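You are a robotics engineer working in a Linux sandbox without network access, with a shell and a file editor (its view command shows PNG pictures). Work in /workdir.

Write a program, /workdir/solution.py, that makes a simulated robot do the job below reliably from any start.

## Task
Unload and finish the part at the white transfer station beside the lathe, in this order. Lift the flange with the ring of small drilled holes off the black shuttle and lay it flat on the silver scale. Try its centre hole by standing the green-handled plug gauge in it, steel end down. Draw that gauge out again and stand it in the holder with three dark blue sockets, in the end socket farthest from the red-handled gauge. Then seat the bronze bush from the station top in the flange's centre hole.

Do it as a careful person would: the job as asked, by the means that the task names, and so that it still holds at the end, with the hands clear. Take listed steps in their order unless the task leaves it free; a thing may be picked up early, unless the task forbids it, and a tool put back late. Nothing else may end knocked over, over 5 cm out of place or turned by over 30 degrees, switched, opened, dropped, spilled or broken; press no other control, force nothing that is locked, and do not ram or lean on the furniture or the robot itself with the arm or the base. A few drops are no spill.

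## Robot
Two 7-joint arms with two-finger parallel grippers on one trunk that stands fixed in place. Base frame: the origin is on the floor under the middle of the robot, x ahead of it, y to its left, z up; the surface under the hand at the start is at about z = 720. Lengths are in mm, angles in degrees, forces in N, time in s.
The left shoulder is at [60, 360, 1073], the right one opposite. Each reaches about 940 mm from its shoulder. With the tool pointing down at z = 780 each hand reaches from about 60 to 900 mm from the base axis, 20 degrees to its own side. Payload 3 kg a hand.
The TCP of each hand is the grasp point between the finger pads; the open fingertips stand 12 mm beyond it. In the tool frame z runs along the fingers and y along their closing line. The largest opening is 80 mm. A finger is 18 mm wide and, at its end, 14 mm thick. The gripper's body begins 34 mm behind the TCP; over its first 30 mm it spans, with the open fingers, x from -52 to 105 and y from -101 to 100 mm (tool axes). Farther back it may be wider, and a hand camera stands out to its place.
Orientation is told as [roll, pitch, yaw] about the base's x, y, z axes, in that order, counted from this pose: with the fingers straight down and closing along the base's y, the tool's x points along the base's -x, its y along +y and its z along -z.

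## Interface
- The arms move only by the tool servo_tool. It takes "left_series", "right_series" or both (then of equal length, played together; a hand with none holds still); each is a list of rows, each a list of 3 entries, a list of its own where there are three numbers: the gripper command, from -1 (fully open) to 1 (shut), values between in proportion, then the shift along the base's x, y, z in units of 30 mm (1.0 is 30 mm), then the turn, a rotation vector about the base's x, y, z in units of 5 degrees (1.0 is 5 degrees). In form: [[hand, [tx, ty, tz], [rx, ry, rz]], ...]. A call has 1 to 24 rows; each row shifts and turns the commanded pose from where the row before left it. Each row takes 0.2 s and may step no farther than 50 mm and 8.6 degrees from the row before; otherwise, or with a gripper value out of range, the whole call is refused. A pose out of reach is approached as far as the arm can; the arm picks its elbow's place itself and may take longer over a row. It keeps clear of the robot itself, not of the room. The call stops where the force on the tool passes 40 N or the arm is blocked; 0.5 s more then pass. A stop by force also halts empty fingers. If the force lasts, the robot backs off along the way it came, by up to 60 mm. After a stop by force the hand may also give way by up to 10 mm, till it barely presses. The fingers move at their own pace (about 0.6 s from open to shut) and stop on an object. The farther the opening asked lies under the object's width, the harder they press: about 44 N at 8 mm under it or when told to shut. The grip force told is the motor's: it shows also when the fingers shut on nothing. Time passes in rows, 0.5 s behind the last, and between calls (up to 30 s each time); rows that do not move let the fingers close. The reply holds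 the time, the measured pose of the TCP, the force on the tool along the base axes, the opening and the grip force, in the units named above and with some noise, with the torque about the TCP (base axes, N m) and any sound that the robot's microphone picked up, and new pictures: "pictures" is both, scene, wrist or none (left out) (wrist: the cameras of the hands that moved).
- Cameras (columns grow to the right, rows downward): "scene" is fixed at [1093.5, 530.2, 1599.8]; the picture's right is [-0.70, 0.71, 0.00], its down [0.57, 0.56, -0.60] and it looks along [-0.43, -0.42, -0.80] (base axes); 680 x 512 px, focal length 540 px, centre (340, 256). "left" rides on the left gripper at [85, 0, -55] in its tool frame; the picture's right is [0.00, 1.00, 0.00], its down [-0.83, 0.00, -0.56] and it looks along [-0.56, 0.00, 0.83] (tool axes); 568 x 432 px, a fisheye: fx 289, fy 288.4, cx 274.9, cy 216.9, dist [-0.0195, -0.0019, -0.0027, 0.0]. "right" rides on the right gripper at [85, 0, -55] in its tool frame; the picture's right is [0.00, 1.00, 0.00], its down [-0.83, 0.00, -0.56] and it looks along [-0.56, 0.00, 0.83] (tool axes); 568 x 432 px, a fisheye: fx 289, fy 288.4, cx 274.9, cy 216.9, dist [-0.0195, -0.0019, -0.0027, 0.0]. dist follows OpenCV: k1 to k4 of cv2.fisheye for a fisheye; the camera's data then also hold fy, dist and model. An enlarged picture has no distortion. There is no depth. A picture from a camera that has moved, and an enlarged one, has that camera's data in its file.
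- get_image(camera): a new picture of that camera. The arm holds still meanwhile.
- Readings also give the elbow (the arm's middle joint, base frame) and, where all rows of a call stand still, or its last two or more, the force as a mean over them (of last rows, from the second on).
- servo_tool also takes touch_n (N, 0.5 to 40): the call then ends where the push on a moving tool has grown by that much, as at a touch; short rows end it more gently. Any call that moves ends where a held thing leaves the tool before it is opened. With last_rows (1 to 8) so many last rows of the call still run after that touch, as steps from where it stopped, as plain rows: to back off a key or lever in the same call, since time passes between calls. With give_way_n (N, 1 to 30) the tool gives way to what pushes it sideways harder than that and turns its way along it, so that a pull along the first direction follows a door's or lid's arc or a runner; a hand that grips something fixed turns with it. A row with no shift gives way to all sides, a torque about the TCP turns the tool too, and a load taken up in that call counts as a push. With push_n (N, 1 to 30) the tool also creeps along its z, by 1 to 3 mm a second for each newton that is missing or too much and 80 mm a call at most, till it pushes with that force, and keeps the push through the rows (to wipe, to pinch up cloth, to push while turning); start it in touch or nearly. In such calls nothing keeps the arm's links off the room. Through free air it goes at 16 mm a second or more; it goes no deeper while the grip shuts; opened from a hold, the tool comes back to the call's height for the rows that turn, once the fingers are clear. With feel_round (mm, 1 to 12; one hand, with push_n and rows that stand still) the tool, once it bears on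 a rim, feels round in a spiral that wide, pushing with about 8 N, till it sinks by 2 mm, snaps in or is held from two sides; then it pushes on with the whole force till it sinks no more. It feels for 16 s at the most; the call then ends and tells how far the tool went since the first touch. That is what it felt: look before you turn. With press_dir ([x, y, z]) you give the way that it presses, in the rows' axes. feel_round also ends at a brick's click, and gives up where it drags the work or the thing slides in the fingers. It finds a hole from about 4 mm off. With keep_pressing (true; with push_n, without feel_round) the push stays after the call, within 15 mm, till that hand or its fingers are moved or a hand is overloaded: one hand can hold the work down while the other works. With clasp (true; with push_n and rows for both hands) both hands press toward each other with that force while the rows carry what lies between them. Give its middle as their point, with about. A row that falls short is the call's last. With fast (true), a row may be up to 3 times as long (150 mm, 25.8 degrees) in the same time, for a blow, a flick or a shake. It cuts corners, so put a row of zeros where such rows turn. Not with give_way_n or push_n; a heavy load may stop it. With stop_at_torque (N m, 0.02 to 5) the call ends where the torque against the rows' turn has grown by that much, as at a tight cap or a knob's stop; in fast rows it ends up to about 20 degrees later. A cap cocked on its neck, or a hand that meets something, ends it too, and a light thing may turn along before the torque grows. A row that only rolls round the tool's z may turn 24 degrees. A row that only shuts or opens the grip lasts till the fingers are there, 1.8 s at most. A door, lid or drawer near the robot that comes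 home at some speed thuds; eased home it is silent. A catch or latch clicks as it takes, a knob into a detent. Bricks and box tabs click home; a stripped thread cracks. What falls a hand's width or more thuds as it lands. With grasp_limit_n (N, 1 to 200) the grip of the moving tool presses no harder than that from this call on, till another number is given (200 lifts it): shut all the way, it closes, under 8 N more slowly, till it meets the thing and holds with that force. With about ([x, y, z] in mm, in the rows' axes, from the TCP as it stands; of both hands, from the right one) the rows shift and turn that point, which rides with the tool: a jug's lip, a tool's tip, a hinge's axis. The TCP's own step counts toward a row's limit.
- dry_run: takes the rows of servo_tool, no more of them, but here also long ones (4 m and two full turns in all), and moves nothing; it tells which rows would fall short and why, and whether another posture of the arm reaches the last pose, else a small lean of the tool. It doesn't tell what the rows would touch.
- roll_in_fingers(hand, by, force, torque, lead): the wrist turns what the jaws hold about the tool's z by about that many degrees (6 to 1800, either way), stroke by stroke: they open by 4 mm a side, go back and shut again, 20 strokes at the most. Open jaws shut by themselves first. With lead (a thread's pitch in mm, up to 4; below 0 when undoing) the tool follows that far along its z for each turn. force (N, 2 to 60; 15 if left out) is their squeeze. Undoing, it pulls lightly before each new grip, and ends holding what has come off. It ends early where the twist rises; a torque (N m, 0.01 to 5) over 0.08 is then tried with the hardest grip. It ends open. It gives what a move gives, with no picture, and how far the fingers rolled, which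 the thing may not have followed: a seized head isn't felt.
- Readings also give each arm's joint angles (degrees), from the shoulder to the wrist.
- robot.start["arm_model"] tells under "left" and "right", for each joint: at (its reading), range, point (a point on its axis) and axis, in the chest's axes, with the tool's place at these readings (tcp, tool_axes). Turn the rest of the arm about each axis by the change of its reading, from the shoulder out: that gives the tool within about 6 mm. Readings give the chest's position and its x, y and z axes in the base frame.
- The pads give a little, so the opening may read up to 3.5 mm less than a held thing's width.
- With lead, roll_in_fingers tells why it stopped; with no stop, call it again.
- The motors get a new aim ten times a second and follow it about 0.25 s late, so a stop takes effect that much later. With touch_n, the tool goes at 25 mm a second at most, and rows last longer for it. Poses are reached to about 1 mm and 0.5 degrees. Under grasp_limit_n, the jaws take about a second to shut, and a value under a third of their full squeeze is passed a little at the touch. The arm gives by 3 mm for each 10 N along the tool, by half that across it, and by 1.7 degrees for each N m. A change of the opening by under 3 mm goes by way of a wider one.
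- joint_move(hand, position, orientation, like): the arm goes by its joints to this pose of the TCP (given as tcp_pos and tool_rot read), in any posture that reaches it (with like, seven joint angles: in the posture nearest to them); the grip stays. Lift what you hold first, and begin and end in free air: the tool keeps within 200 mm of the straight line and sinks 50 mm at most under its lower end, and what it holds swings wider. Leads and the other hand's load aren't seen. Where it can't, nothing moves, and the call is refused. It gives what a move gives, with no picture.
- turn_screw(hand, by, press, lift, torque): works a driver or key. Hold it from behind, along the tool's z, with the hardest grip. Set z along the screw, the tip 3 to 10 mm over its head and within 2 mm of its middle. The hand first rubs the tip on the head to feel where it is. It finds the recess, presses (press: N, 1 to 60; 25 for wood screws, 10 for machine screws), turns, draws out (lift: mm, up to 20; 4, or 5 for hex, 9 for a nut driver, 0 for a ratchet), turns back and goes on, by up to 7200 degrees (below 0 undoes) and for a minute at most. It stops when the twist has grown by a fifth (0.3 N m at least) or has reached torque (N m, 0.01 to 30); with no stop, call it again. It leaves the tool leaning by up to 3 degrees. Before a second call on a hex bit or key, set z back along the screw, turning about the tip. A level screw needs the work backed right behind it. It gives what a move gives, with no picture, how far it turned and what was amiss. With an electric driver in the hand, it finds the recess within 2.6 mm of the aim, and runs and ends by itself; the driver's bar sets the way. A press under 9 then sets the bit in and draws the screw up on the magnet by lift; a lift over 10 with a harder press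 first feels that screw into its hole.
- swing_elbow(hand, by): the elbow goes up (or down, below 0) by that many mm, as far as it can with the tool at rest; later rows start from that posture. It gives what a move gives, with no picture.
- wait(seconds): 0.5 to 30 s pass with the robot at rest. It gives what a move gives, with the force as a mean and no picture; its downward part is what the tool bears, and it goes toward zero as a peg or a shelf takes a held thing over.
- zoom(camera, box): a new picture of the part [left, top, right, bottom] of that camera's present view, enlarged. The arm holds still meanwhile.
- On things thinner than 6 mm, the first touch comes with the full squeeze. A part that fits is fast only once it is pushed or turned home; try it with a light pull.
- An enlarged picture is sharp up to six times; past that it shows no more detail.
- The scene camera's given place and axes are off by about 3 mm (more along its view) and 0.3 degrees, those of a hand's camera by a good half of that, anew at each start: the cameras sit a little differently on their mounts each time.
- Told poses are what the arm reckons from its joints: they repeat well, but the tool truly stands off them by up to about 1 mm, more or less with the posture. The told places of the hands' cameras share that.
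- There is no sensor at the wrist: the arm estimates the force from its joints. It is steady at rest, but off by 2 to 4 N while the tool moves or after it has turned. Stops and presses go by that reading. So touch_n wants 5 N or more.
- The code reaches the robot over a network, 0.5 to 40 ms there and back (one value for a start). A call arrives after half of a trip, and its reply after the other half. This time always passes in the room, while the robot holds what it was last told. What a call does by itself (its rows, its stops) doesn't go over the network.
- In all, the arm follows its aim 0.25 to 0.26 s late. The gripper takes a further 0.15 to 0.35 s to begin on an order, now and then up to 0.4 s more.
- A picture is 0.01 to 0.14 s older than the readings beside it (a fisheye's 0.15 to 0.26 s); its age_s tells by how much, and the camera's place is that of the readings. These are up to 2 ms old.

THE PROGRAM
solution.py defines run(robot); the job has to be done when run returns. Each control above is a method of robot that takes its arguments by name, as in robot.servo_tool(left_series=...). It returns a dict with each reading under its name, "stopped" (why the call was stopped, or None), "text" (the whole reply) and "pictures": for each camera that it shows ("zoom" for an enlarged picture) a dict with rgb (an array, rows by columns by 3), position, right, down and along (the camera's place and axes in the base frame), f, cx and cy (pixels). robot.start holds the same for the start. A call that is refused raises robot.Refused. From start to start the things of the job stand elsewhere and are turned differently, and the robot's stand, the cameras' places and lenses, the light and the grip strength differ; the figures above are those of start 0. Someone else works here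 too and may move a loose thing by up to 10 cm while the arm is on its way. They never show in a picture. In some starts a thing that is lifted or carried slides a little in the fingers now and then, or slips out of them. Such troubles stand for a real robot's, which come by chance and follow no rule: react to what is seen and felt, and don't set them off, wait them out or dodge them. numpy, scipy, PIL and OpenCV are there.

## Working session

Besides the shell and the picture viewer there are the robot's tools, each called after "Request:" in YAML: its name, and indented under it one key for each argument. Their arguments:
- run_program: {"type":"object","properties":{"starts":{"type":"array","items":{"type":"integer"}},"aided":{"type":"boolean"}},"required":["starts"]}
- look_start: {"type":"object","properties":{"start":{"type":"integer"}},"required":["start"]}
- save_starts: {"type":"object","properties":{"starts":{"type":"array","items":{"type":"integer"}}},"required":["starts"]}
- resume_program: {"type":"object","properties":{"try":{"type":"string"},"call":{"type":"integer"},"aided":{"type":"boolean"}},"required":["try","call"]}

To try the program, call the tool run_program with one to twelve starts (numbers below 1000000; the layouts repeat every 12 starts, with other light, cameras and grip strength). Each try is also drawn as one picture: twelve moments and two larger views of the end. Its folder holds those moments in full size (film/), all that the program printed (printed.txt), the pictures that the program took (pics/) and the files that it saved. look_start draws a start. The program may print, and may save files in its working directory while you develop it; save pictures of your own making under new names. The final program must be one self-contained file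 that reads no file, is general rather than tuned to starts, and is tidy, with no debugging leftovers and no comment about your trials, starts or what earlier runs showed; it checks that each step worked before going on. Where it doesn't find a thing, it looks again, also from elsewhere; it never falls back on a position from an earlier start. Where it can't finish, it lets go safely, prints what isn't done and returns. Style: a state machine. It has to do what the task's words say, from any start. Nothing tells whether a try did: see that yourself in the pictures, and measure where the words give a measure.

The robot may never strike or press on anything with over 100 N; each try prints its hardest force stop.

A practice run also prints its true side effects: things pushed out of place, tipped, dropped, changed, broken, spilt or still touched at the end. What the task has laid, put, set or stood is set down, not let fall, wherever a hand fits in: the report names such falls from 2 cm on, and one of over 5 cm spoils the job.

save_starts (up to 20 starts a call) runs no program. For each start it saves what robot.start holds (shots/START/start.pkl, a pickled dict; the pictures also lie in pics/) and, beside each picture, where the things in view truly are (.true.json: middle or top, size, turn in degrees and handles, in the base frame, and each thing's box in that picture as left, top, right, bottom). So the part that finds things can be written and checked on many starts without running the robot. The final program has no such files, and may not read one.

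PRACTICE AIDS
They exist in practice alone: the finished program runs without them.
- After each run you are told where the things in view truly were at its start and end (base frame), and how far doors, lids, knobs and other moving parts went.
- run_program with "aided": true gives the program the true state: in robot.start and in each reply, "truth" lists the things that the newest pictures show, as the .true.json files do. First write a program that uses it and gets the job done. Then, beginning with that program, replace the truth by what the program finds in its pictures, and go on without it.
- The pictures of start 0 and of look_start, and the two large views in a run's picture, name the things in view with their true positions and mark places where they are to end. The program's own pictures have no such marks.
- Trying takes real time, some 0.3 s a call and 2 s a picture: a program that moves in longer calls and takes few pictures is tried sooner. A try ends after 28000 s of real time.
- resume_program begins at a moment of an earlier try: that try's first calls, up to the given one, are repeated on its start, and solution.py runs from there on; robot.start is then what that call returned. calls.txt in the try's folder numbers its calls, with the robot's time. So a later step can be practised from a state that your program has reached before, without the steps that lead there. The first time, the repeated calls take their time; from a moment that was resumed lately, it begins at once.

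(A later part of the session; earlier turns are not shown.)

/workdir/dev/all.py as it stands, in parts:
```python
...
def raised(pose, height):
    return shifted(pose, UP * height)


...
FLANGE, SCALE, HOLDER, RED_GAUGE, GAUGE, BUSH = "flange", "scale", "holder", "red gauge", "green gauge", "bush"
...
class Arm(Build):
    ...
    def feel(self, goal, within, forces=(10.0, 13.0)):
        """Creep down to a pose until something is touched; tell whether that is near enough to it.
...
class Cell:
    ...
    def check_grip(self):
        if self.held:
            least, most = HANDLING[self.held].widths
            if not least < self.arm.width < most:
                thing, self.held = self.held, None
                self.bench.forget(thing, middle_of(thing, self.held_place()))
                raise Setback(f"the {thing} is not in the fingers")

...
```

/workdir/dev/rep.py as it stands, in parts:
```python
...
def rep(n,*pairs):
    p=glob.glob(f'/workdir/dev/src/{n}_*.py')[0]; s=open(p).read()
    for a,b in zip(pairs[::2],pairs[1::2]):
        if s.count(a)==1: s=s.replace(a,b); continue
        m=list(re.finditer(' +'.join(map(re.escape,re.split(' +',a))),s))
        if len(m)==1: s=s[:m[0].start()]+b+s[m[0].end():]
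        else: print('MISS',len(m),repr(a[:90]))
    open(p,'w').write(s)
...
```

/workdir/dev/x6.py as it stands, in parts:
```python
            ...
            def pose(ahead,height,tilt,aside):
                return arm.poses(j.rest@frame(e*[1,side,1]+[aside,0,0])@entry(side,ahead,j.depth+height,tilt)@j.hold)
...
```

```bash
cd /workdir/dev; ls; cat build.sh; wc -l src/*; cat src/80_job*
```

```text
a.png
adopt.py
all.py
b.png
base.py
brief.sh
build.sh
bushviews.pkl
callof.py
calls.py
cmds.py
debug.py
drop.py
e1.py
falls.pkl
final_047.py
flviews.pkl
geo.py
heldbush.pkl
heldgauge.pkl
hist
lib.py
m0.png
m1.png
mc.py
mc2.py
mc3.py
mc4.py
mc5.py
mkres.py
mont.py
o0.txt
o1.txt
o2.txt
off.py
p1.py
post.pkl
pv.py
relerr.py
rep.py
resume.py
show.sh
sim.py
src
st.py
t1.py
t10.py
t11.py
t12.py
t13.py
t14.py
t15.py
t16.py
t17.py
t2.py
t20.py
t21.py
t3.py
t30.py
t31.py
t4.py
t40.py
t41.py
t42.py
t43.py
t44.py
t5.py
t50.py
t51.py
t52.py
t53.py
t54.py
t55.py
t56.py
t57.py
t58.py
t6.py
t60.py
t61.py
t62.py
t63.py
t64.py
t65.py
t66.py
t67.py
t68.py
t69.py
t7.py
t70.py
t71.py
t72.py
t73.py
t74.py
t75.py
t76.py
t77.py
t78.py
t79.py
t8.py
t80.py
t81.py
t9.py
tab.py
x1.py
x10.py
x11.py
x2.py
x3.py
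x4.py
x5.py
x6.py
x6show.py
x6show.sh
x7.py
x8.py
x9.py
#!/bin/bash
# build.sh [final]
cd /workdir/dev
if [ "$1" = final ]; then cat src/*.py > ../solution.py; else cat src/*.py debug.py "$@" > ../solution.py; fi
python3 -m py_compile ../solution.py; d=hist/$(date +%d%H%M%S); mkdir -p $d; cp src/*.py debug.py $d; wc -l ../solution.py
   176 src/10_geometry.py
   254 src/20_vision.py
   159 src/30_models.py
   292 src/40_bench.py
   215 src/50_planning.py
   130 src/60_robot.py
   312 src/70_handling.py
   582 src/80_job.py
  2120 total
# ---------------------------------------------------------------- the job

SETBACKS_ALLOWED = 14
SAG_ROOM = 12.0
# Slips of a held thing: how far it has swung about the fingers' closing line, slid aside and sagged.
SLIGHT_SLIPS = combinations(range(-6, 7, 3), [0], (-1.2, 0, 1.2))
SMALL_SLIPS = np.vstack([combinations(range(-24, 25, 8), [0], range(-7, 29, 7)),
                         combinations((-10, 0, 10), (-12, -6, 6, 12), (-5, 0, 5))])
LARGE_SLIPS = combinations(range(-96, 97, 12), (-8, 0, 8), range(-10, 21, 10))
# A finger or a plug that has missed the bore is tried at these shifts along the camera's view.
RETRY_SHIFTS = (0.0, 0.8, -0.8, 0.0, 1.6, -1.6)
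LOOKOUT_HEIGHT = STATION_TOP + 255.0
LOOKOUTS = np.array([[-400, -120, 0], [-400, 80, 0], [-100, 40, 0], [-60, -240, 0], [-400, -330, 0]])


def slipped(place, tool, slips):
    across = tool[:3, 1]
    return [turned_about(origin_of(tool), turn(swing * across)) @ frame(aside * np.cross(across, UP) - sag * UP) @ place
            for swing, aside, sag in slips]


class Cell:
    """The robot at the station: it looks, and moves its arms clear of what it has seen."""

    def __init__(self, robot):
        self.robot = robot
        self.arms = [Arm(robot, name) for name in ("left", "right")]
        self.eyes = {arm: Camera(robot, arm.name, arm) for arm in self.arms}
        self.scene = Camera(robot, "scene")
        self.bench = Bench()
        self.held = self.hold = None

    def other(self, arm):
        return self.arms[arm is self.arms[0]]

    def nearer_arm(self, point):
        return min(self.arms, key=lambda arm: apart(arm.shoulder, point))

    def held_place(self):
        return self.arm.tool @ np.linalg.inv(self.hold)

    @property
    def cradling(self):
        return self.held == BUSH and grip_shift(BUSH, self.hold) > 0 and slant(-axis_of(self.hold)) < 40

    def check_grip(self):
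        if self.held:
            least, most = HANDLING[self.held].widths
            if not least < self.arm.width < most:
                thing, self.held = self.held, None
                self.bench.forget(thing, middle_of(thing, self.held_place()))
                raise Setback(f"the {thing} is not in the fingers")

    # Moving.

    def planner(self, arm):
        other = self.other(arm)
        load = load_of(self.held, self.hold) if self.held and arm is self.arm else NO_LOAD
        if self.held == GAUGE:
            load = np.vstack([load, load + [0, 0, SAG_ROOM, 0]])
        solids = self.bench.obstacles(self.held) + other.solids(other.pose)
        return Planner(arm, solids, max(arm.width, arm.opening), load)

    def went(self, stop):
        """Check that a move has run to its end, and that what was held still is."""
        self.check_grip()
        if stop:
            raise Setback(f"the arm did not get through ({stop})")

    def travel(self, arm, goal, short=0.0):
        """Go to a pose by a free way, slowly where there is little room; maybe stop short of it."""
        planner = self.planner(arm)
        if self.cradling and arm is self.arm:
            corners = planner.level_route(arm.aim, goal, TABLE.within(self.bench.station))
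        else:
            corners = planner.route(arm.aim, goal)
        if corners is None:
            raise Setback(f"the {arm.name} arm finds no free way")
        poses = np.vstack([planner.paced(a, b) for a, b in zip(corners, corners[1:])])
        poses = poses[:np.argmax(apart(poses, goal) < short) + 1] if short else poses
        # An elbow that stands over the shoulder soon strays aside, and the arm would twist itself up.
        stride = 6 if apart(arm.posture(poses).elbow, arm.shoulder).min() < 120 else MOST_ROWS
        for part in np.array_split([*poses, poses[-1]], len(poses) // stride + 1):
            self.went(arm.play(part))
            arm.raise_elbow()
        if np.abs(arm.pose - arm.aim).max() > 3:
            arm.aim = arm.pose

    def withdraw(self, enough=ROUTE_ROOM):
        """Go straight up till the hand and what it holds have enough room, or as far as that helps."""
        poses = shifted(self.arm.aim, np.outer(np.arange(0, 70, 5), UP))
        best = self.planner(self.arm).room(poses).clip(max=enough).argmax()
        if best:
            self.went(self.arm.slide(poses[best], pace=4))

    def park(self, arm):
        pose = np.r_[arm.shoulder + 520 * heading(20.0 * arm.side) + 10 * UP, 0, 0, 0]
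        if np.abs(arm.aim - pose).max() > 10:
            self.travel(arm, pose)

    def engage(self, arm):
        """Make this the working arm, with the other out of its way."""
        self.park(self.other(arm))
        self.arm = arm

    # Looking.

    def take(self, camera):
        blockers = [solid for arm in self.arms for solid in
                    (placed(hand_solids(arm.width), arm.tool) if arm is camera.arm else arm.solids(arm.pose))]
        return camera.take(blockers)

    def behind_load(self, view):
        if not self.held:
            return view
        view = copy.copy(view)
        view.blockers = view.blockers + placed(MODELS[self.held].solids, self.held_place())
        return view

    def glance(self, camera=None):
        """Take a view, with the working hand's camera if no other is named, and learn from it."""
        view = self.take(camera or self.eyes[self.arm])
        if self.held and not camera:
            self.measure_hold(view)
        self.bench.review(self.behind_load(view), [name for name in MODELS if name != self.held])
        return view

    def close_up(self, view, name, places):
        if name == FLANGE:
            return view
        return self.eyes[self.arm].enlarge(view, np.vstack([outline_points(name, place) for place in places]))

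    def measure_hold(self, view):
        """See how the thing sits in the fingers: it may have slid, or swung about their closing line."""
        self.went(self.arm.play([self.arm.aim]))
        bench, name, place, tool = self.bench, self.held, self.held_place(), self.arm.tool
        views = [self.close_up(view, name, [place])]
        fit = unless_outdone(bench.track(views, name, place, 4, SETTLED),
                             bench.track(views, name, place, 8, LOOSE), 0.12 if name == FLANGE else 0.05)
        for enough, slips in (SURE_SCORE, SMALL_SLIPS), (SURE_SCORE - 0.1, LARGE_SLIPS):
            if fit.score > enough:
                break
            guesses = slipped(place, tool, slips)
            views = [self.close_up(view, name, guesses)]
            rough = best_fit(bench.measure(views, name, guess, 5, PINCHED) for guess in guesses
                             if bench.exposure(view, name, guess) > 0.3)
            fit = unless_outdone(fit, bench.track(views, name, rough.frame, 4, LOOSE), 0.1)
        if name != FLANGE and KEEP_SCORE < fit.score < 0.9:
            # The outline may have caught on a neighbouring edge.
            guesses = slipped(fit.frame, tool, SLIGHT_SLIPS)
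            fit = unless_outdone(fit, best_fit(bench.measure(views, name, guess, 1, LOOSE) for guess in guesses), 0.03)
        if fit.score > FIND_SCORE:
            self.hold = np.linalg.inv(untwisted(fit.frame, place)) @ tool

    def inspect(self, name, view):
        """Measure a thing that is close to the working hand."""
        place = self.bench.places[name]
        detail = self.close_up(view, name, [place])
        fit = self.bench.examine(self.behind_load(detail), name, place)
        if fit.score < KEEP_SCORE:
            self.bench.missing.add(name)
            raise Setback(f"the {name} is not where it was seen")
        self.bench.note(name, fit.frame, detail.grain(origin_of(place)))
        return self.bench.places[name]

    def look_over(self, point, yaw=None):
        """Look down on a point from above all that stands on the station."""
        yaw = self.arm.aim[5] if yaw is None else yaw
        backs, yaws = combinations([0, 70, 140, 210], yaw + np.arange(-270, 271, 15)).T
        spots = np.r_[point[:2], LOOKOUT_HEIGHT] - backs[:, None] * heading(yaws)
        poses = np.c_[spots, 0 * yaws, 0 * yaws, yaws]
        costs = 3 * tightness(self.planner(self.arm).room(poses)) + 0.4 * backs + 0.3 * np.abs(yaws - yaw)
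        if costs.min() < np.inf:
            self.travel(self.arm, poses[costs.argmin()])
        return self.glance()

    def search(self, names):
        """Look for those of the things that are missing: where they were, then all over the station."""
        def lost():
            return [name for name in names if name in self.bench.missing and name != self.held]

        if lost():
            self.glance(self.scene)
        points = [self.bench.last_seen[name] for name in lost() if name in self.bench.last_seen]
        points += list(carry_points(self.bench.station, LOOKOUTS))
        for point in points:
            if lost():
                self.engage(self.arm if self.held else self.nearer_arm(point))
                self.look_over(point)
            if lost():
                self.glance(self.scene)
        if lost() and not self.held:
            self.park(self.arm)
            view = self.glance(self.scene)
            for point in points:
                self.bench.review(self.scene.enlarge(view, point + ring(230, 50)[:, :3]), lost())
        if lost():
            raise Setback(f"not found: {', '.join(lost())}")


class Job(Cell):
    """The state machine.  Each state is a method that returns the next state."""

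    def __init__(self, robot):
        super().__init__(robot)
        self.steps = list(STEPS)
        self.setbacks = Counter()
        self.failed_poses = []
        self.misses = 0
        self.surveyed = self.centred = False
        self.way = self.rest = None

    def run(self):
        state = self.survey
        while state:
            try:
                state = state()
            except (Setback, self.robot.Refused) as setback:
                print(f"Setback while going to {self.step.words}: {setback}.")
                state = self.retry(self.recover)

    def retry(self, state):
        self.setbacks[self.step] += 1
        return state if self.setbacks[self.step] <= SETBACKS_ALLOWED else self.give_up

    @property
    def step(self):
        return self.steps[0] if self.steps else STEPS[-1]

    @property
    def options(self):
        return Options(self.bench, self.step, [self.arm, self.other(self.arm)], self.failed_poses)

    @property
    def depth(self):
        return self.step.depth if self.way.support else 0.0

    @property
    def retry_shift(self):
        return RETRY_SHIFTS[self.misses % len(RETRY_SHIFTS)]

    def find_things(self):
        self.search([self.step.thing, self.step.support] + [RED_GAUGE] * (self.step is STOW_GAUGE))

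    def in_hand(self):
        return [Way(0.0, self.arm, self.arm.aim, self.hold)]

    def best_way(self):
        self.find_things()
        if self.held:
            return self.options.best_way(self.in_hand(), DEAD_END)
        return self.options.way_from(self.bench.places[self.step.thing])

    def choose_way(self):
        way = self.best_way()
        if way.cost == np.inf:
            self.bench.missing.update([self.step.thing, self.step.support])
            raise Setback(f"no hand can take the {self.step.thing} there")
        self.way = way
        self.engage(way.arm)

    def is_done(self, step):
        place = self.bench.places[step.thing]
        miss = origin_of(np.linalg.inv(seat_of(step, self.bench.places)) @ place)
        on_seat = scale_margin(miss) > -14 if step is LAY_FLANGE else np.hypot(*miss[:2]) < 7
        return on_seat and abs(miss[2]) < 5 and slant(axis_of(place)) < (5 if step is LAY_FLANGE else 10)

    def sight_home(self, rise=0.0):
        """Look at what is held and at its resting place; give the pose that brings them together."""
        view = self.glance()
        if self.depth:
            self.inspect(self.way.support, view)
            self.rest = frame(origin_of(seat_of(self.step, self.bench.places)), self.rest[:3, :3])
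        home = self.arm.poses(self.rest @ self.hold)
        planner = self.options.planner(self.arm, self.hold, self.way.support)
        if planner.length(home, self.way.put) > 20 or planner.room(raised(home, rise)[None])[0] < 1:
            raise Setback(f"the {self.held} has slid, or its resting place has moved")
        return home

    def check_straddle(self, gap):
        """The open fingers barely span the flange: one may land beside the bore, or tip the flange by its rim."""
        place = self.bench.places[FLANGE]
        if gap < 3:
            fit = self.bench.track([self.take(self.eyes[self.arm])], FLANGE, place, 8, LOOSE)
            if fit.score > KEEP_SCORE and slant(axis_of(np.linalg.inv(place) @ fit.frame)) < 6:
                self.misses = 0
                return
        _, side, height = origin_of(self.way.hold)
        beside_bore = abs(height + gap - FINGERTIP - BORE_MOUTH) < 3.5
        self.arm.trim += np.sign(side) * (-0.8 if beside_bore else 0.8)
        self.misses += 1
        raise Setback("a finger landed on the flange")

    # The states.

    def survey(self):
        """Find the station and the things on it."""
        views = [self.take(camera) for camera in (self.scene, *self.eyes.values())]
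        for arm, yaw in itertools.product(self.arms, (-20, 15, -55)):
            if self.bench.find_station(views):
                break
            self.engage(arm)
            self.travel(arm, np.r_[arm.shoulder + 520 * heading(yaw * arm.side) + 30 * UP, 0, 0, yaw * arm.side])
            views = [self.take(camera) for camera in (self.scene, self.eyes[arm])]
        if self.bench.station is None:
            print("The station was not found.")
            return self.give_up
        middle = carry_points(self.bench.station, np.array([[-260.0, -100.0, 0.0]]))[0]
        self.engage(self.nearer_arm(middle))
        overview = self.look_over(middle, bearing(self.bench.station[:3, 0]) - 90 * self.arm.side)
        fit = self.bench.fit_station([overview, *views[1:]], self.bench.station, STANDING, 48, 24)
        if fit.score > KEEP_SCORE:
            self.bench.station = fit.frame
        self.scene.correct(self.bench.station, self.bench.fit_station(views[:1], self.bench.station, SHIFTED, 24, 24))
        for view in views[::-1]:
            self.bench.review(view, [name for name in MODELS if name in self.bench.missing])
        self.surveyed = True
        return self.locate

    def locate(self):
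        """See where the step's things are now, and choose a hand and a hold."""
        way = self.best_way()
        point = self.bench.last_seen[self.step.thing]
        if way.cost == np.inf or self.setbacks[self.step]:
            self.engage(way.arm or self.nearer_arm(point))
            self.look_over(point, self.arm.aim[5] + 60 * (self.setbacks[self.step] % 3 - 1))
        elif apart(way.arm.pose, way.pick) > 60:
            self.engage(way.arm)
            self.look_over(point, way.pick[5])
        if self.step.support == FLANGE and not self.is_done(LAY_FLANGE):
            self.steps.insert(0, LAY_FLANGE)
            return self.retry(self.verify)
        if self.step.thing != FLANGE and self.is_done(self.step):
            return self.verify
        self.choose_way()
        return self.approach

    def approach(self):
        """Bring the open fingers over the thing, and measure it from there."""
        thing, arm, way = self.step.thing, self.arm, self.way
        expected = self.bench.places[thing]
        arm.opening = HANDLING[thing].opening
        self.travel(arm, raised(way.pick, HOVER))
        seen = untwisted(self.inspect(thing, self.glance()), expected)
        if self.is_done(self.step) and thing != FLANGE:
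            return self.verify
        pose = arm.poses(seen @ np.linalg.inv(expected) @ frame_of(way.pick))
        if has_fallen(thing, expected):
            pose[3:5] = way.pick[3:5]
        planner = self.options.planner(arm)
        if (planner.length(pose, way.pick) > 25 or axis_of(seen) @ axis_of(expected) < 0.95
                or planner.room(planner.line(arm.aim, pose)).min() < 2):
            raise Setback(f"the {thing} or something near it is not where it was seen")
        self.way = way._replace(pick=pose)
        return self.grip

    def grip(self):
        """Lower the fingers round the thing and shut them."""
        thing, arm, pose = self.step.thing, self.arm, self.way.pick
        place = self.bench.places[thing]
        way_in = 25 * UP
        if thing == FLANGE:
            way_in = 28 * axis_of(place)
            pose = shifted(pose, frame_of(pose)[:3, :2] @ [self.retry_shift, arm.trim])
        self.failed_poses.append(pose)
        self.went(arm.slide(shifted(pose, 1.5 * way_in)))
        self.went(arm.settle(shifted(pose, way_in)))
        arrived = arm.feel(pose, within=4)
        if thing == FLANGE:
            self.check_straddle(np.linalg.norm(arm.pose[:3] - pose[:3]))
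        if not arrived:
            raise Setback(f"the fingers met something before they were round the {thing}")
        arm.set_fingers(0.0, HANDLING[thing].squeeze)
        self.held, self.hold = thing, self.way.hold
        self.check_grip()
        self.failed_poses.pop()
        hanging = thing == GAUGE and slant(axis_of(self.held_place())) < 5
        return self.swing_up if hanging and has_fallen(thing, place) else self.lift

    def swing_up(self):
        """Raise the handle of a fallen gauge in a light grip, so that it swings upright on its plug."""
        arm, place = self.arm, self.bench.places[GAUGE]
        hinge = unit(np.cross(axis_of(place), UP))
        pivot = origin_of(place) - PLUG_RADIUS * np.cross(hinge, axis_of(place))
        spoke = arm.pose[:3] - 4 * UP - pivot
        arc = turn(np.outer(np.linspace(0, slant(axis_of(place)), 36), hinge)) @ spoke - spoke
        paths = [shifted(arm.aim, arc * [share, share, 1.03]) for share in (0.9, 0.5, 0.0)]
        planner = self.options.planner(arm)
        arm.set_fingers(0.0, LIGHT_GRIP)
        self.went(arm.play(max(paths, key=lambda path: min(planner.room(path[4:]).min(), 10))))
        arm.set_fingers(0.0)
        return self.lift

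    def lift(self):
        """Lift the thing clear, and see how it is held."""
        self.went(self.arm.slide(raised(self.arm.aim, LOW_LIFT if self.cradling else LIFT), pace=4))
        self.bench.forget(self.held, self.arm.pose[:3])
        self.glance()
        return self.carry

    def carry(self):
        """Bring the thing over its resting place, with a look ahead on the way."""
        for short in (150.0, 0.0):
            self.choose_way()
            self.withdraw(LEAST_ROOM)
            self.travel(self.arm, raised(self.way.put, self.depth + LOW_LIFT if self.cradling else LIFT), short)
            if short:
                self.glance(self.scene)
                self.glance()
        self.rest = frame_of(self.way.put) @ np.linalg.inv(self.hold)
        return self.shift_grip if self.depth and grip_shift(self.held, self.hold) else self.align

    def shift_grip(self):
        """Stand the bush beside the bore, and take it by the collar, which leaves its sleeve free."""
        arm, rise = self.arm, grip_shift(BUSH, self.hold)
        self.sight_home(rise)
        ledge = self.rest @ LEDGE
        pose = arm.poses(ledge @ self.hold)
        self.went(arm.settle(raised(pose, 8)))
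        stands = arm.feel(raised(pose, -3), within=7)
        self.went(None if stands else "the bush met something")
        arm.set_fingers(2 * COLLAR_RADIUS + 8)
        self.held = None
        self.bench.note(BUSH, ledge)
        self.went(arm.slide(raised(pose, grip_shift(BUSH, self.hold)), pace=4))
        arm.set_fingers(0.0)
        self.held, self.hold = BUSH, np.linalg.inv(ledge) @ arm.tool
        self.way = self.way._replace(put=raised(self.way.put, rise))
        self.went(arm.slide(raised(arm.aim, 6), pace=3))
        return self.align

    def align(self):
        """Line the thing up just over its resting place, by sight."""
        arm, way = self.arm, self.way
        for _ in range(4):
            goal = raised(self.sight_home(), self.depth + 6)
            miss = np.linalg.norm(goal[:3] - arm.pose[:3])
            self.went(arm.settle(goal))
            if miss < 2.5 or not self.depth:
                break
        return self.check_scale if way.support == SCALE else self.enter if way.side else self.lower

    def check_scale(self):
        """Make sure that the scale is still under the flange; else go back to where it can be seen."""
        place = self.bench.places[SCALE]
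        views = [self.behind_load(self.take(camera)) for camera in (self.eyes[self.arm], self.scene)]
        fit = self.bench.track(views, SCALE, place)
        there = fit.score > FIND_SCORE and apart(origin_of(fit.frame), origin_of(place)) < 8
        if not there and self.setbacks[self.step] < 4:
            self.bench.missing.add(SCALE)
            self.went(self.arm.slide(raised(self.way.put, LIFT)))
            self.travel(self.arm, self.way.pick)
            raise Setback("the scale is not where it was seen")
        return self.lower

    def enter(self):
        """Dip the edge of the tilted thing into the bore, and right it against the bore's wall."""
        arm = self.arm
        mouth = self.rest @ frame([self.retry_shift, 0, self.depth])
        stages = np.vstack([np.linspace(a, b, 9) for a, b in zip(ENTRY_PATH, ENTRY_PATH[1:])])
        poses = [arm.poses(mouth @ entry(self.way.side, *stage) @ self.hold) for stage in stages]
        arm.set_fingers(0.0, FULL_GRIP)
        self.went(arm.settle(poses[0]))
        self.went(arm.play(poses))
        if arm.pose[2] > arm.aim[2] + 2.2:
            self.misses += 1
            raise Setback(f"the {self.held} stands on the edge of the bore")
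        self.misses = 0
        return self.lower

    def lower(self):
        """Lower the thing until it bears on its support, or is well inside it."""
        arm = self.arm
        home = arm.poses(self.rest @ self.hold)
        down = arm.feel(raised(arm.aim, home[2] - 8 - arm.aim[2]), within=8 + max(self.depth - 9, 6),
                        forces=(10, 14, 19))
        self.check_grip()
        if not down:
            self.failed_poses.append(self.way.put)
            raise Setback(f"the {self.held} does not go down")
        if self.way.side:
            dragged = frame((origin_of(self.held_place()) - origin_of(self.rest)) * [1, 1, 0])
            self.rest = dragged @ self.rest
            self.bench.note(FLANGE, dragged @ self.bench.places[FLANGE])
        return self.release

    def release(self):
        """Let go, and draw the fingers clear."""
        arm, thing = self.arm, self.held
        if self.depth:
            self.went(arm.slide(raised(arm.aim, 1.5)))
        arm.set_fingers(HANDLING[thing].opening)
        self.held = None
        self.bench.note(thing, self.rest if slant(axis_of(self.rest)) > 40 else frame(origin_of(self.rest)))
        if thing == BUSH and self.way.support:
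            return self.press_home
        self.went(arm.slide(raised(arm.aim, HOVER), pace=5))
        if self.way.support:
            return self.verify
        self.glance()
        return self.retry(self.locate)

    def press_home(self):
        """Push the bush down with the fingertips until its collar bears."""
        arm = self.arm
        self.went(arm.slide(raised(arm.aim, 20), pace=5))
        arm.set_fingers(12.0)
        tip = carry_points(arm.tool, FINGERTIP * UP[None])[0]
        self.went(arm.slide(shifted(arm.aim, (origin_of(self.rest) - tip) * [1, 1, 0])))
        arm.feel(raised(arm.aim, origin_of(self.rest)[2] + BUSH_TOP - 6 - tip[2]), within=8, forces=(14, 20))
        self.went(arm.slide(raised(arm.aim, HOVER - 10)))
        arm.set_fingers(FULL_OPENING)
        return self.verify

    def verify(self):
        """Check that the thing rests by itself where it should."""
        step = self.step
        self.robot.wait(seconds=1.5)
        if step is LAY_FLANGE:
            self.bench.missing.add(SCALE)
            self.inspect(FLANGE, self.look_over(self.bench.last_seen[FLANGE]))
        else:
            view = self.glance()
            self.inspect(step.thing, view)
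            self.inspect(step.support, view)
        self.find_things()
        if not self.is_done(step):
            raise Setback(f"the {step.thing} does not rest where it should")
        if step is LAY_FLANGE and not self.centred and self.can_centre():
            self.centred = True
            return self.locate
        print(f"Done: {step.words}.")
        del self.steps[:1]
        return self.locate if self.steps else self.finish

    def can_centre(self):
        """Whether a new hold would bring the flange clearly nearer to the middle of the scale."""
        way = self.options.direct(self.options.picks(self.bench.places[FLANGE]))
        if way.cost == np.inf:
            return False
        scale, flange = (origin_of(self.bench.places[name]) for name in (SCALE, FLANGE))
        return apart(origin_of(frame_of(way.put) @ np.linalg.inv(way.hold)), scale) < apart(flange, scale) - 20

    def recover(self):
        """Get clear, and take the step up again."""
        if not self.held:
            self.arm.set_fingers(max(self.arm.opening, HANDLING[self.step.thing].opening))
        self.withdraw()
        return self.carry if self.held else self.locate if self.surveyed else self.survey

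    def finish(self):
        """Get clear, and see that all is still as it was left."""
        self.look_over(self.bench.last_seen[FLANGE])
        self.park(self.arm)
        self.glance(self.scene)
        self.steps = [step for step in (STOW_GAUGE, SEAT_BUSH) if not self.is_done(step)]
        if self.steps:
            raise Setback(f"the {self.step.thing} seems to have been moved")
        print("The job is done.")

    def give_up(self):
        """Set down what is held, get clear, and tell what is left."""
        arm, troubles = self.arm, (Setback, self.robot.Refused)
        if self.held:
            with contextlib.suppress(*troubles):
                self.withdraw()
                way = self.options.stopover(self.in_hand(), 0.0)
                if way.cost < np.inf:
                    self.travel(arm, raised(way.put, HOVER))
            with contextlib.suppress(*troubles):
                arm.feel(raised(arm.aim, STATION_TOP - arm.aim[2]), within=0)
        with contextlib.suppress(*troubles):
            self.held = None
            arm.set_fingers(max(arm.opening, HANDLING[self.step.thing].opening))
            arm.slide(raised(arm.aim, HOVER), pace=5)
            self.park(arm)
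        print("Not done: " + "; ".join(step.words for step in self.steps) + ".")


def run(robot):
    Job(robot).run()
```

```bash
cd /workdir/dev; cat src/60_robot.py; cat rep.py; cat show.sh brief.sh; cat debug.py
```

```text
# ---------------------------------------------------------------- arms and cameras

FULL_GRIP, GENTLE_GRIP, LIGHT_GRIP = 200.0, 8.0, 6.0
MOST_ROWS = 24
EXTRA_BERTH = 10.0      # that the forearm gives to things after each time the arm was blocked


class Setback(Exception):
    """Something did not go as it should; the job may try again."""


class Arm(Build):
    """Moves one arm and keeps its latest readings."""

    def __init__(self, robot, name):
        start = robot.start
        shoulder = np.array(start["arm_model"][name]["point"][1]) @ np.array(start["chest axes"])
        super().__init__(start["chest position"] + shoulder, 1 if name == "left" else -1)
        self.robot, self.name = robot, name
        self.opening = FULL_OPENING
        self.trim = 0.0     # how far along the closing line the fingers go beyond what the camera tells
        self.read(start)
        self.aim = self.pose

    def read(self, reply):
        self.tool = frame_of([*reply[f"{self.name}_tcp_pos"], *reply[f"{self.name}_tool_rot"]])
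        self.pose = self.poses(self.tool)
        self.width = reply[f"{self.name}_width"]
        self.elbow = np.array(reply[f"{self.name}_elbow"])

    def play(self, poses, **options):
        """Pass through the poses, one in each row.  Tell why the arm stopped early, if it did."""
        for first in range(0, len(poses), MOST_ROWS):
            part = np.array([self.aim, *poses[first:first + MOST_ROWS]])
            axes = Rotation.from_euler("xyz", part[:, 3:], degrees=True)
            turns = (axes[1:] * axes[:-1].inv()).as_rotvec(degrees=True)
            rows = [[1 - 2 * self.opening / FULL_OPENING, (step / 30).tolist(), (twist / 5).tolist()]
                    for step, twist in zip(np.diff(part[:, :3], axis=0), turns)]
            reply = self.robot.servo_tool(**{f"{self.name}_series": rows}, **options)
            self.read(reply)
            self.aim = part[-1]
            lag = np.abs(self.pose - self.aim)
            if reply["stopped"] or lag[:3].max() > 15 or lag[3:].max() > 6:
                self.aim = self.pose
                if "blocked" in (reply["stopped"] or ""):
                    self.forearm = self.forearm + [0, 0, EXTRA_BERTH]
                return reply["stopped"] or "it fell short"
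        return None

    def raise_elbow(self):
        """Bring the elbow up to where the planner takes it to be."""
        for _ in range(3):
            if np.linalg.norm(self.elbow - self.posture(self.pose).elbow) > 35:
                with contextlib.suppress(self.robot.Refused):
                    self.read(self.robot.swing_elbow(hand=self.name, by=100))

    def slide(self, goal, pace=8.0, **options):
        """Go straight to a pose, by that many mm in each row, and come to rest."""
        change = np.abs(goal - self.aim)
        rows = int(max(np.linalg.norm(change[:3]) / pace, change[3:].sum() / 3)) + 1
        return self.play([*np.linspace(self.aim, goal, rows + 1)[1:], goal], **options)

    def settle(self, goal):
        """Go to a pose nearby, and take out what error the arm leaves."""
        for _ in range(3):
            stop = self.slide(goal)
            error = np.abs(self.pose - goal)
            if stop or (error[:3].max() < 0.6 and error[3:5].max() < 0.4):
                return stop
            self.aim = goal + 0.8 * (self.pose - goal)
        self.aim = goal
        return None

    def feel(self, goal, within, forces=(10.0, 13.0)):
        """Creep down to a pose until something is touched; tell whether that is near enough to it.

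        The force is only an estimate, so a touch that comes too early is tried again.
        """
        for force in forces:
            self.slide(goal, pace=2.5, touch_n=force)
            near = np.linalg.norm(self.pose[:3] - goal[:3]) < within
            if self.pose[2] > self.aim[2] + 1.5:
                self.slide(raised(self.aim, self.pose[2] - self.aim[2]))
            if near:
                return True
        return False

    def set_fingers(self, opening, force=FULL_GRIP):
        self.opening = opening
        self.play([self.aim] * 4, grasp_limit_n=force)


class Camera:
    """Takes views, corrected for the camera's tint and for how it sits on its mount."""

    def __init__(self, robot, name, arm=None):
        self.robot, self.name, self.arm = robot, name, arm
        self.first = robot.start["pictures"][name]
        self.cast = colour_cast(self.first)
        self.offset = np.zeros(3)
        if arm:
            view = self.view(self.first)
            guesses = [arm.tool @ frame([0.83 * k, y, -0.56 * k]) for k in (-3, 0, 3) for y in (-1.5, 1.5)]
            self.correct(arm.tool, best_fit(fit_shape([view], OPEN_FINGERS, guess, (3, 3, 3, 0, 0, 0), 4)
                                            for guess in guesses))

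    def mount_axes(self):
        return self.arm.tool[:3, :3] if self.arm else np.eye(3)

    def correct(self, known, fit):
        """Shift the camera so that a thing of known place is seen there."""
        if fit.score > FIND_SCORE:
            self.offset += (origin_of(known) - origin_of(fit.frame)) @ self.mount_axes()

    def view(self, picture, blockers=()):
        return View(picture, picture["position"] + self.mount_axes() @ self.offset, self.cast, blockers)

    def take(self, blockers):
        return self.view(self.robot.get_image(camera=self.name)["pictures"][self.name], blockers)

    def enlarge(self, view, points):
        """An enlarged view of those of the points that the view has in its frame."""
        pixels = view.pixels(points[view.frames(points)])
        if not len(pixels):
            return view
        corners = np.clip([pixels.min(axis=0) - 20, pixels.max(axis=0) + 20], 0, view.size)
        reply = self.robot.zoom(camera=self.name, box=[int(k) for k in corners.ravel()])
        return self.view(reply["pictures"]["zoom"], view.blockers)


import glob,re
def rep(n,*pairs):
    p=glob.glob(f'/workdir/dev/src/{n}_*.py')[0]; s=open(p).read()
    for a,b in zip(pairs[::2],pairs[1::2]):
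        if s.count(a)==1: s=s.replace(a,b); continue
        m=list(re.finditer(' +'.join(map(re.escape,re.split(' +',a))),s))
        if len(m)==1: s=s[:m[0].start()]+b+s[m[0].end():]
        else: print('MISS',len(m),repr(a[:90]))
    open(p,'w').write(s)
def between(n,a,b,new):
    """replace from marker a up to (not including) marker b"""
    p=glob.glob(f'/workdir/dev/src/{n}_*.py')[0]; s=open(p).read(); i=s.index(a); k=s.index(b,i+1) if b else len(s)
    open(p,'w').write(s[:i]+new+s[k:])
#!/bin/bash
# show.sh run from to
f=$(ls /workdir/runs/$1/dbg.txt /workdir/runs/$1/printed.txt 2>/dev/null | head -1)
sed -e 's/np.float64(\([0-9.]*\))/\1/g; s/stopped in row \([0-9]*\) ([a-z]* hand): /STOP /; s/the force on the tool changed by as much as was asked.*/touch/; s/; the commanded pos[e ]*//; s/Setback while going to [^:]*:/SETBACK/; s/  */ /g; s/green gauge/G/g; s/\[ /[/g; s/true tilt/tt/; s/the [a-z]* tool went since the first touch/went/' $f | grep -v "^ route" | awk -v a=${2:-0} -v b=${3:-9999} '{ if (match($0,/#[0-9]+/)) {n=substr($0,RSTART+1,RLENGTH-1)+0; if(n>0)c=n}; if (c>=a && c<=b) print }' | cut -c1-${W:-190}
#!/bin/bash
bash show.sh "$@" | grep -v "^ way\|^== .*\(approach\|release\|align\|lower\|recover\|carry\|enter\|verify\|check_scale\)" | sed 's/ \[[01]\.[0-9]*\(, [01]\.[0-9]*\)*, \([01]\.[0-9]*\)\]$/ \2/; s/ cpu=[0-9]*//; s/STOP the held thing left.*one/OUT/; s/touch_n=//' | cut -c1-${W:-140}


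# ================= development wrapper
import pickle, time, functools, traceback, builtins, base64, zlib, re
np.set_printoptions(precision=1,suppress=True,linewidth=200,legacy='1.25')
NAMES={FLANGE:'drilled flange',SCALE:'parts scale',HOLDER:'gauge holder',RED_GAUGE:'red plug gauge',GAUGE:'green plug gauge',BUSH:'bronze bush'}
HALF={FLANGE:16,SCALE:9,HOLDER:16.5,RED_GAUGE:57.5,GAUGE:57.5,BUSH:14}
DBG=[]; RESUME=None; EXPERIMENT=None
def dbg(*a): DBG.append(' '.join(str(x) for x in a))
def print(*a): dbg(*a)
def say(*a): dbg(*a); builtins.print(*a)
class Spy:
    def __init__(s,r,start=None):
        s.r=r; s.start=start or r.start; s.Refused=r.Refused; s.T={}; s.n=0; s.clock=0; s.fresh=set(); s.eat(r.start)
    def eat(s,rep):
        if rep.get('truth'): s.fresh=set()
        for t in rep.get('truth') or []:
            o=s.T.get(t['name']); s.fresh.add(t['name']); t['held']=t['name']==NAMES.get(JOB and JOB.held)
            if o and 'centre' in t and np.abs(np.subtract(t['centre'],o['centre'])).max()>2.5 and not t['held'] and 'tare' not in t['name']:
                dbg('      TRUTH','put' if o.get('held') else 'moved',t['name'],o['centre'],'->',t['centre'],'tilt',t.get('tilt'))
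            s.T[t['name']]=t
    def __getattr__(s,k):
        f=getattr(s.r,k)
        def g(**kw):
            rep=f(**kw); s.n+=1; s.eat(rep); s.clock=rep.get('clock',s.clock); s.last=rep
            LOG.append(('call',s.n,k,kw,{a:b for a,b in rep.items() if a not in('pictures','truth')}))
            for p in (rep.get('pictures') or {}).values(): p['call']=s.n
            if k=='servo_tool':
                h='left' if 'left_series' in kw else 'right'; o=' '.join('%s=%s'%(a,b) for a,b in kw.items() if 'series' not in a and a!='press_dir' and b!=200)
                snd=[l for l in rep['text'].split('\n') if 'sound' in l or 'heard' in l or 'first touch' in l or 'leant' in l]
                if rep['stopped'] or o or snd: dbg('      #%d'%s.n,h,o,np.array(rep[h+'_tcp_pos']+rep[h+'_tool_rot']),'F',np.array(rep[h+'_contact_force']),'w',rep[h+'_width'],(rep['stopped'] or '')[:130],snd or '')
            return rep
        return g
JOB=None; LOG=[]
def versus(name,place):
    t=JOB.robot.T.get(NAMES[name]); c=carry_points(place,UP[None]*HALF[name])[0]
    return '%s %s tilt %.1f'%(name,c,slant(axis_of(place)))+(' err %s true tilt %s%s'%(c-t['centre'],t['tilt'],'' if NAMES[name] in JOB.robot.fresh else ' (old)') if t else '')
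def wrapm(cls,name,after=None,before=None):
    f=getattr(cls,name,None)
    if not f: return
    @functools.wraps(f)
    def g(self,*a,**k):
        b=before(self,*a,**k) if before else None
        t=time.process_time(); r=f(self,*a,**k)
        if after: after(self,r,b,time.process_time()-t,*a,**k)
        return r
    setattr(cls,name,g)
def freeze(x,j):
    if isinstance(x,Arm): return ('@arm',j.arms.index(x))
    if isinstance(x,tuple) and hasattr(x,'_fields'): return ('@nt',type(x).__name__,{k:freeze(v,j) for k,v in x._asdict().items()})
    if isinstance(x,Counter): return ('@counter',[(freeze(k,j),v) for k,v in x.items()])
    if isinstance(x,list): return [freeze(v,j) for v in x]
    if isinstance(x,dict): return {k:freeze(v,j) for k,v in x.items()}
    return None if isinstance(x,View) or callable(x) else copy.deepcopy(x)
def thaw(x,j):
    if isinstance(x,tuple) and x and isinstance(x[0],str):
        if x[0]=='@arm': return j.arms[x[1]]
        if x[0]=='@nt':
            if x[1]=='Step': return next(s for s in STEPS if (s.thing,s.support)==(x[2]['thing'],x[2]['support']))
            c=globals()[x[1]]; return c(*[thaw(x[2].get(k),j) for k in c._fields])
        if x[0]=='@counter': return Counter({thaw(k,j):v for k,v in x[1]})
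    if isinstance(x,list): return [thaw(v,j) for v in x]
    if isinstance(x,dict): return {k:thaw(v,j) for k,v in x.items()}
    return x
def parts(j): return [j,j.bench,*j.arms,j.scene,*j.eyes.values()]
def snapshot(j):
    return [{k:freeze(v,j) for k,v in o.__dict__.items() if k not in('robot','arms','eyes','scene','bench','first','balls','column')} for o in parts(j)]
def restore(robot,snap):
    c=Camera.__init__
    def init(s,robot,name,arm=None): s.robot=robot
    Camera.__init__=init; j=Job(robot); Camera.__init__=c
    for o,d in zip(parts(j),snap): o.__dict__.update({k:thaw(v,j) for k,v in d.items()})
    return j
def state_hook(nm):
    def b(self):
        dbg('== #%d t=%.0f cpu=%.0f %s [%s -> %s] %s at %s'%(self.robot.n,self.robot.clock,time.process_time(),nm,self.step.thing,self.step.support,self.arm.name,self.arm.pose),'w',self.arm.width)
        LOG.append(('state',self.robot.n,nm,snapshot(self),dict(self.robot.T)))
    return b
for nm in 'survey locate approach grip lift carry align lower enter swing_up check_scale release press_home verify recover finish give_up shift_grip'.split(): wrapm(Job,nm,before=state_hook(nm))
def _rev(self,r,b,t,view,names):
    ch=[n for n in self.places if n not in b[0] or self.places[n] is not b[0][n]]
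    for n in ch:
        t_=JOB.robot.T.get(NAMES[n]); e=np.linalg.norm(carry_points(self.places[n],UP[None]*HALF[n])[0]-t_['centre']) if t_ else 0
        if n not in b[0] or n in b[1] or np.linalg.norm(origin_of(self.places[n])-origin_of(b[0][n]))>5 or e>5: dbg('    review #%s: %s g%.1f'%(view.call,versus(n,self.places[n]),self.grains[n]))
    if self.missing-b[1]: dbg('    review #%s: now missing'%view.call,self.missing-b[1])
    if t>6: dbg('    review took %.1f'%t)
wrapm(Bench,'review',_rev,lambda self,*a:(dict(self.places),set(self.missing)))
TR=[]
wrapm(Bench,'track',lambda self,r,b,t,*a,**k:TR.append(round(float(r.score),2)))
wrapm(Job,'check_scale',lambda *a:dbg('    scale ok',TR),lambda *a:TR.clear())
wrapm(Cell,'inspect',lambda self,r,b,t,n,*a:dbg('    inspect #%d'%self.robot.n,versus(n,r),TR[:6]),lambda *a:TR.clear())
wrapm(Cell,'measure_hold',lambda self,r,b,t,*a:dbg('    hold #%d'%self.robot.n,pose_of(self.hold),versus(self.held,self.held_place()),TR[:6]),lambda *a:TR.clear())
wrapm(Options,'best_way',lambda self,r,b,t,p,*a:dbg('    way',*((r.arm.name,'hold',pose_of(r.hold)[[1,2,4]],'pick',np.rint(r.pick).astype(int).tolist(),'put',np.rint(r.put).astype(int).tolist(),r.support,r.side) if r.cost<1e9 else ()),'cost %.0f of %d (%.1fs)'%(r.cost,len(p),t)))
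wrapm(Planner,'route',lambda self,r,b,t,*a:dbg('    route',self.build.name,r and ' '.join(str(np.rint(c).astype(int).tolist()) for c in r[1:]),'room %.0f'%min(self.room(self.line(a,b)).min() for a,b in zip(r,r[1:])) if r else '','(%.1fs)'%t))
def _view(self,r,b,t,picture,blockers=()):
    r.call=picture.get('call',0)
    if JOB: LOG.append(('view',r.call,self.name,{**{k:v for k,v in picture.items() if k!='rgb'},'png':cv2.imencode('.png',picture['rgb'])[1]},snapshot(JOB),{k:JOB.robot.T[k] for k in JOB.robot.fresh}))
wrapm(Camera,'view',_view)
def run(robot):
    global JOB
    try:
        if RESUME:
            st,n,nm,snap,T=pickle.loads(zlib.decompress(base64.b64decode(RESUME)))
            spy=Spy(robot,st); spy.n=n; spy.T=T; JOB=restore(spy,snap); JOB.survey=getattr(JOB,nm)
        else: JOB=Job(Spy(robot))
        if EXPERIMENT: EXPERIMENT(JOB)
        else: JOB.run()
    except Exception: say(traceback.format_exc())
    finally:
        open('dbg.txt','w').write('\n'.join(DBG)+'\n')
        pickle.dump(({k:v for k,v in JOB.robot.start.items() if k!='pictures'},LOG),open('log.pkl','wb'))
        builtins.print('cpu %.0f'%time.process_time(),dict(Counter(re.sub('^[^:]*: ','',l)[:60] for l in DBG if l.startswith('Setback'))),[l[:40] for l in DBG if l.startswith(('Not done','The '))],'LEANT'*any('leant' in l for l in DBG))
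```

```bash
cd /workdir/dev; grep -n "Step(" src/*.py; cat > p1.py <<'EOF'
from rep import *
rep(80,'''        down = arm.feel(raised(arm.aim, home[2] - 8 - arm.aim[2]), within=8 + max(self.depth - 9, 6),
                        forces=(10, 14, 19))
        self.check_grip()
        if not down:
''','''        margin = max(self.depth - 9, 6)
        # With the bush, the fingertips meet the flange before it is home.
        arm.feel(raised(arm.aim, home[2] - 8 - arm.aim[2]), within=8 + (margin if self.held == BUSH else 6),
                 forces=(10, 14, 19))
        self.check_grip()
        if arm.pose[2] > home[2] + margin:
''')
EOF
python3 p1.py; bash build.sh; awk 'length>120' src/*.py
```

```text
src/70_handling.py:6:    Step(FLANGE, SCALE, 0.0, "lay the flange on the scale"),
src/70_handling.py:7:    Step(GAUGE, FLANGE, BORE_MOUTH, "stand the green gauge in the flange's centre hole"),
src/70_handling.py:8:    Step(GAUGE, HOLDER, SOCKET_TOP - SOCKET_FLOOR, "stand the green gauge in the holder"),
src/70_handling.py:9:    Step(BUSH, FLANGE, COLLAR_SEAT, "seat the bush in the flange"),
2234 ../solution.py
```

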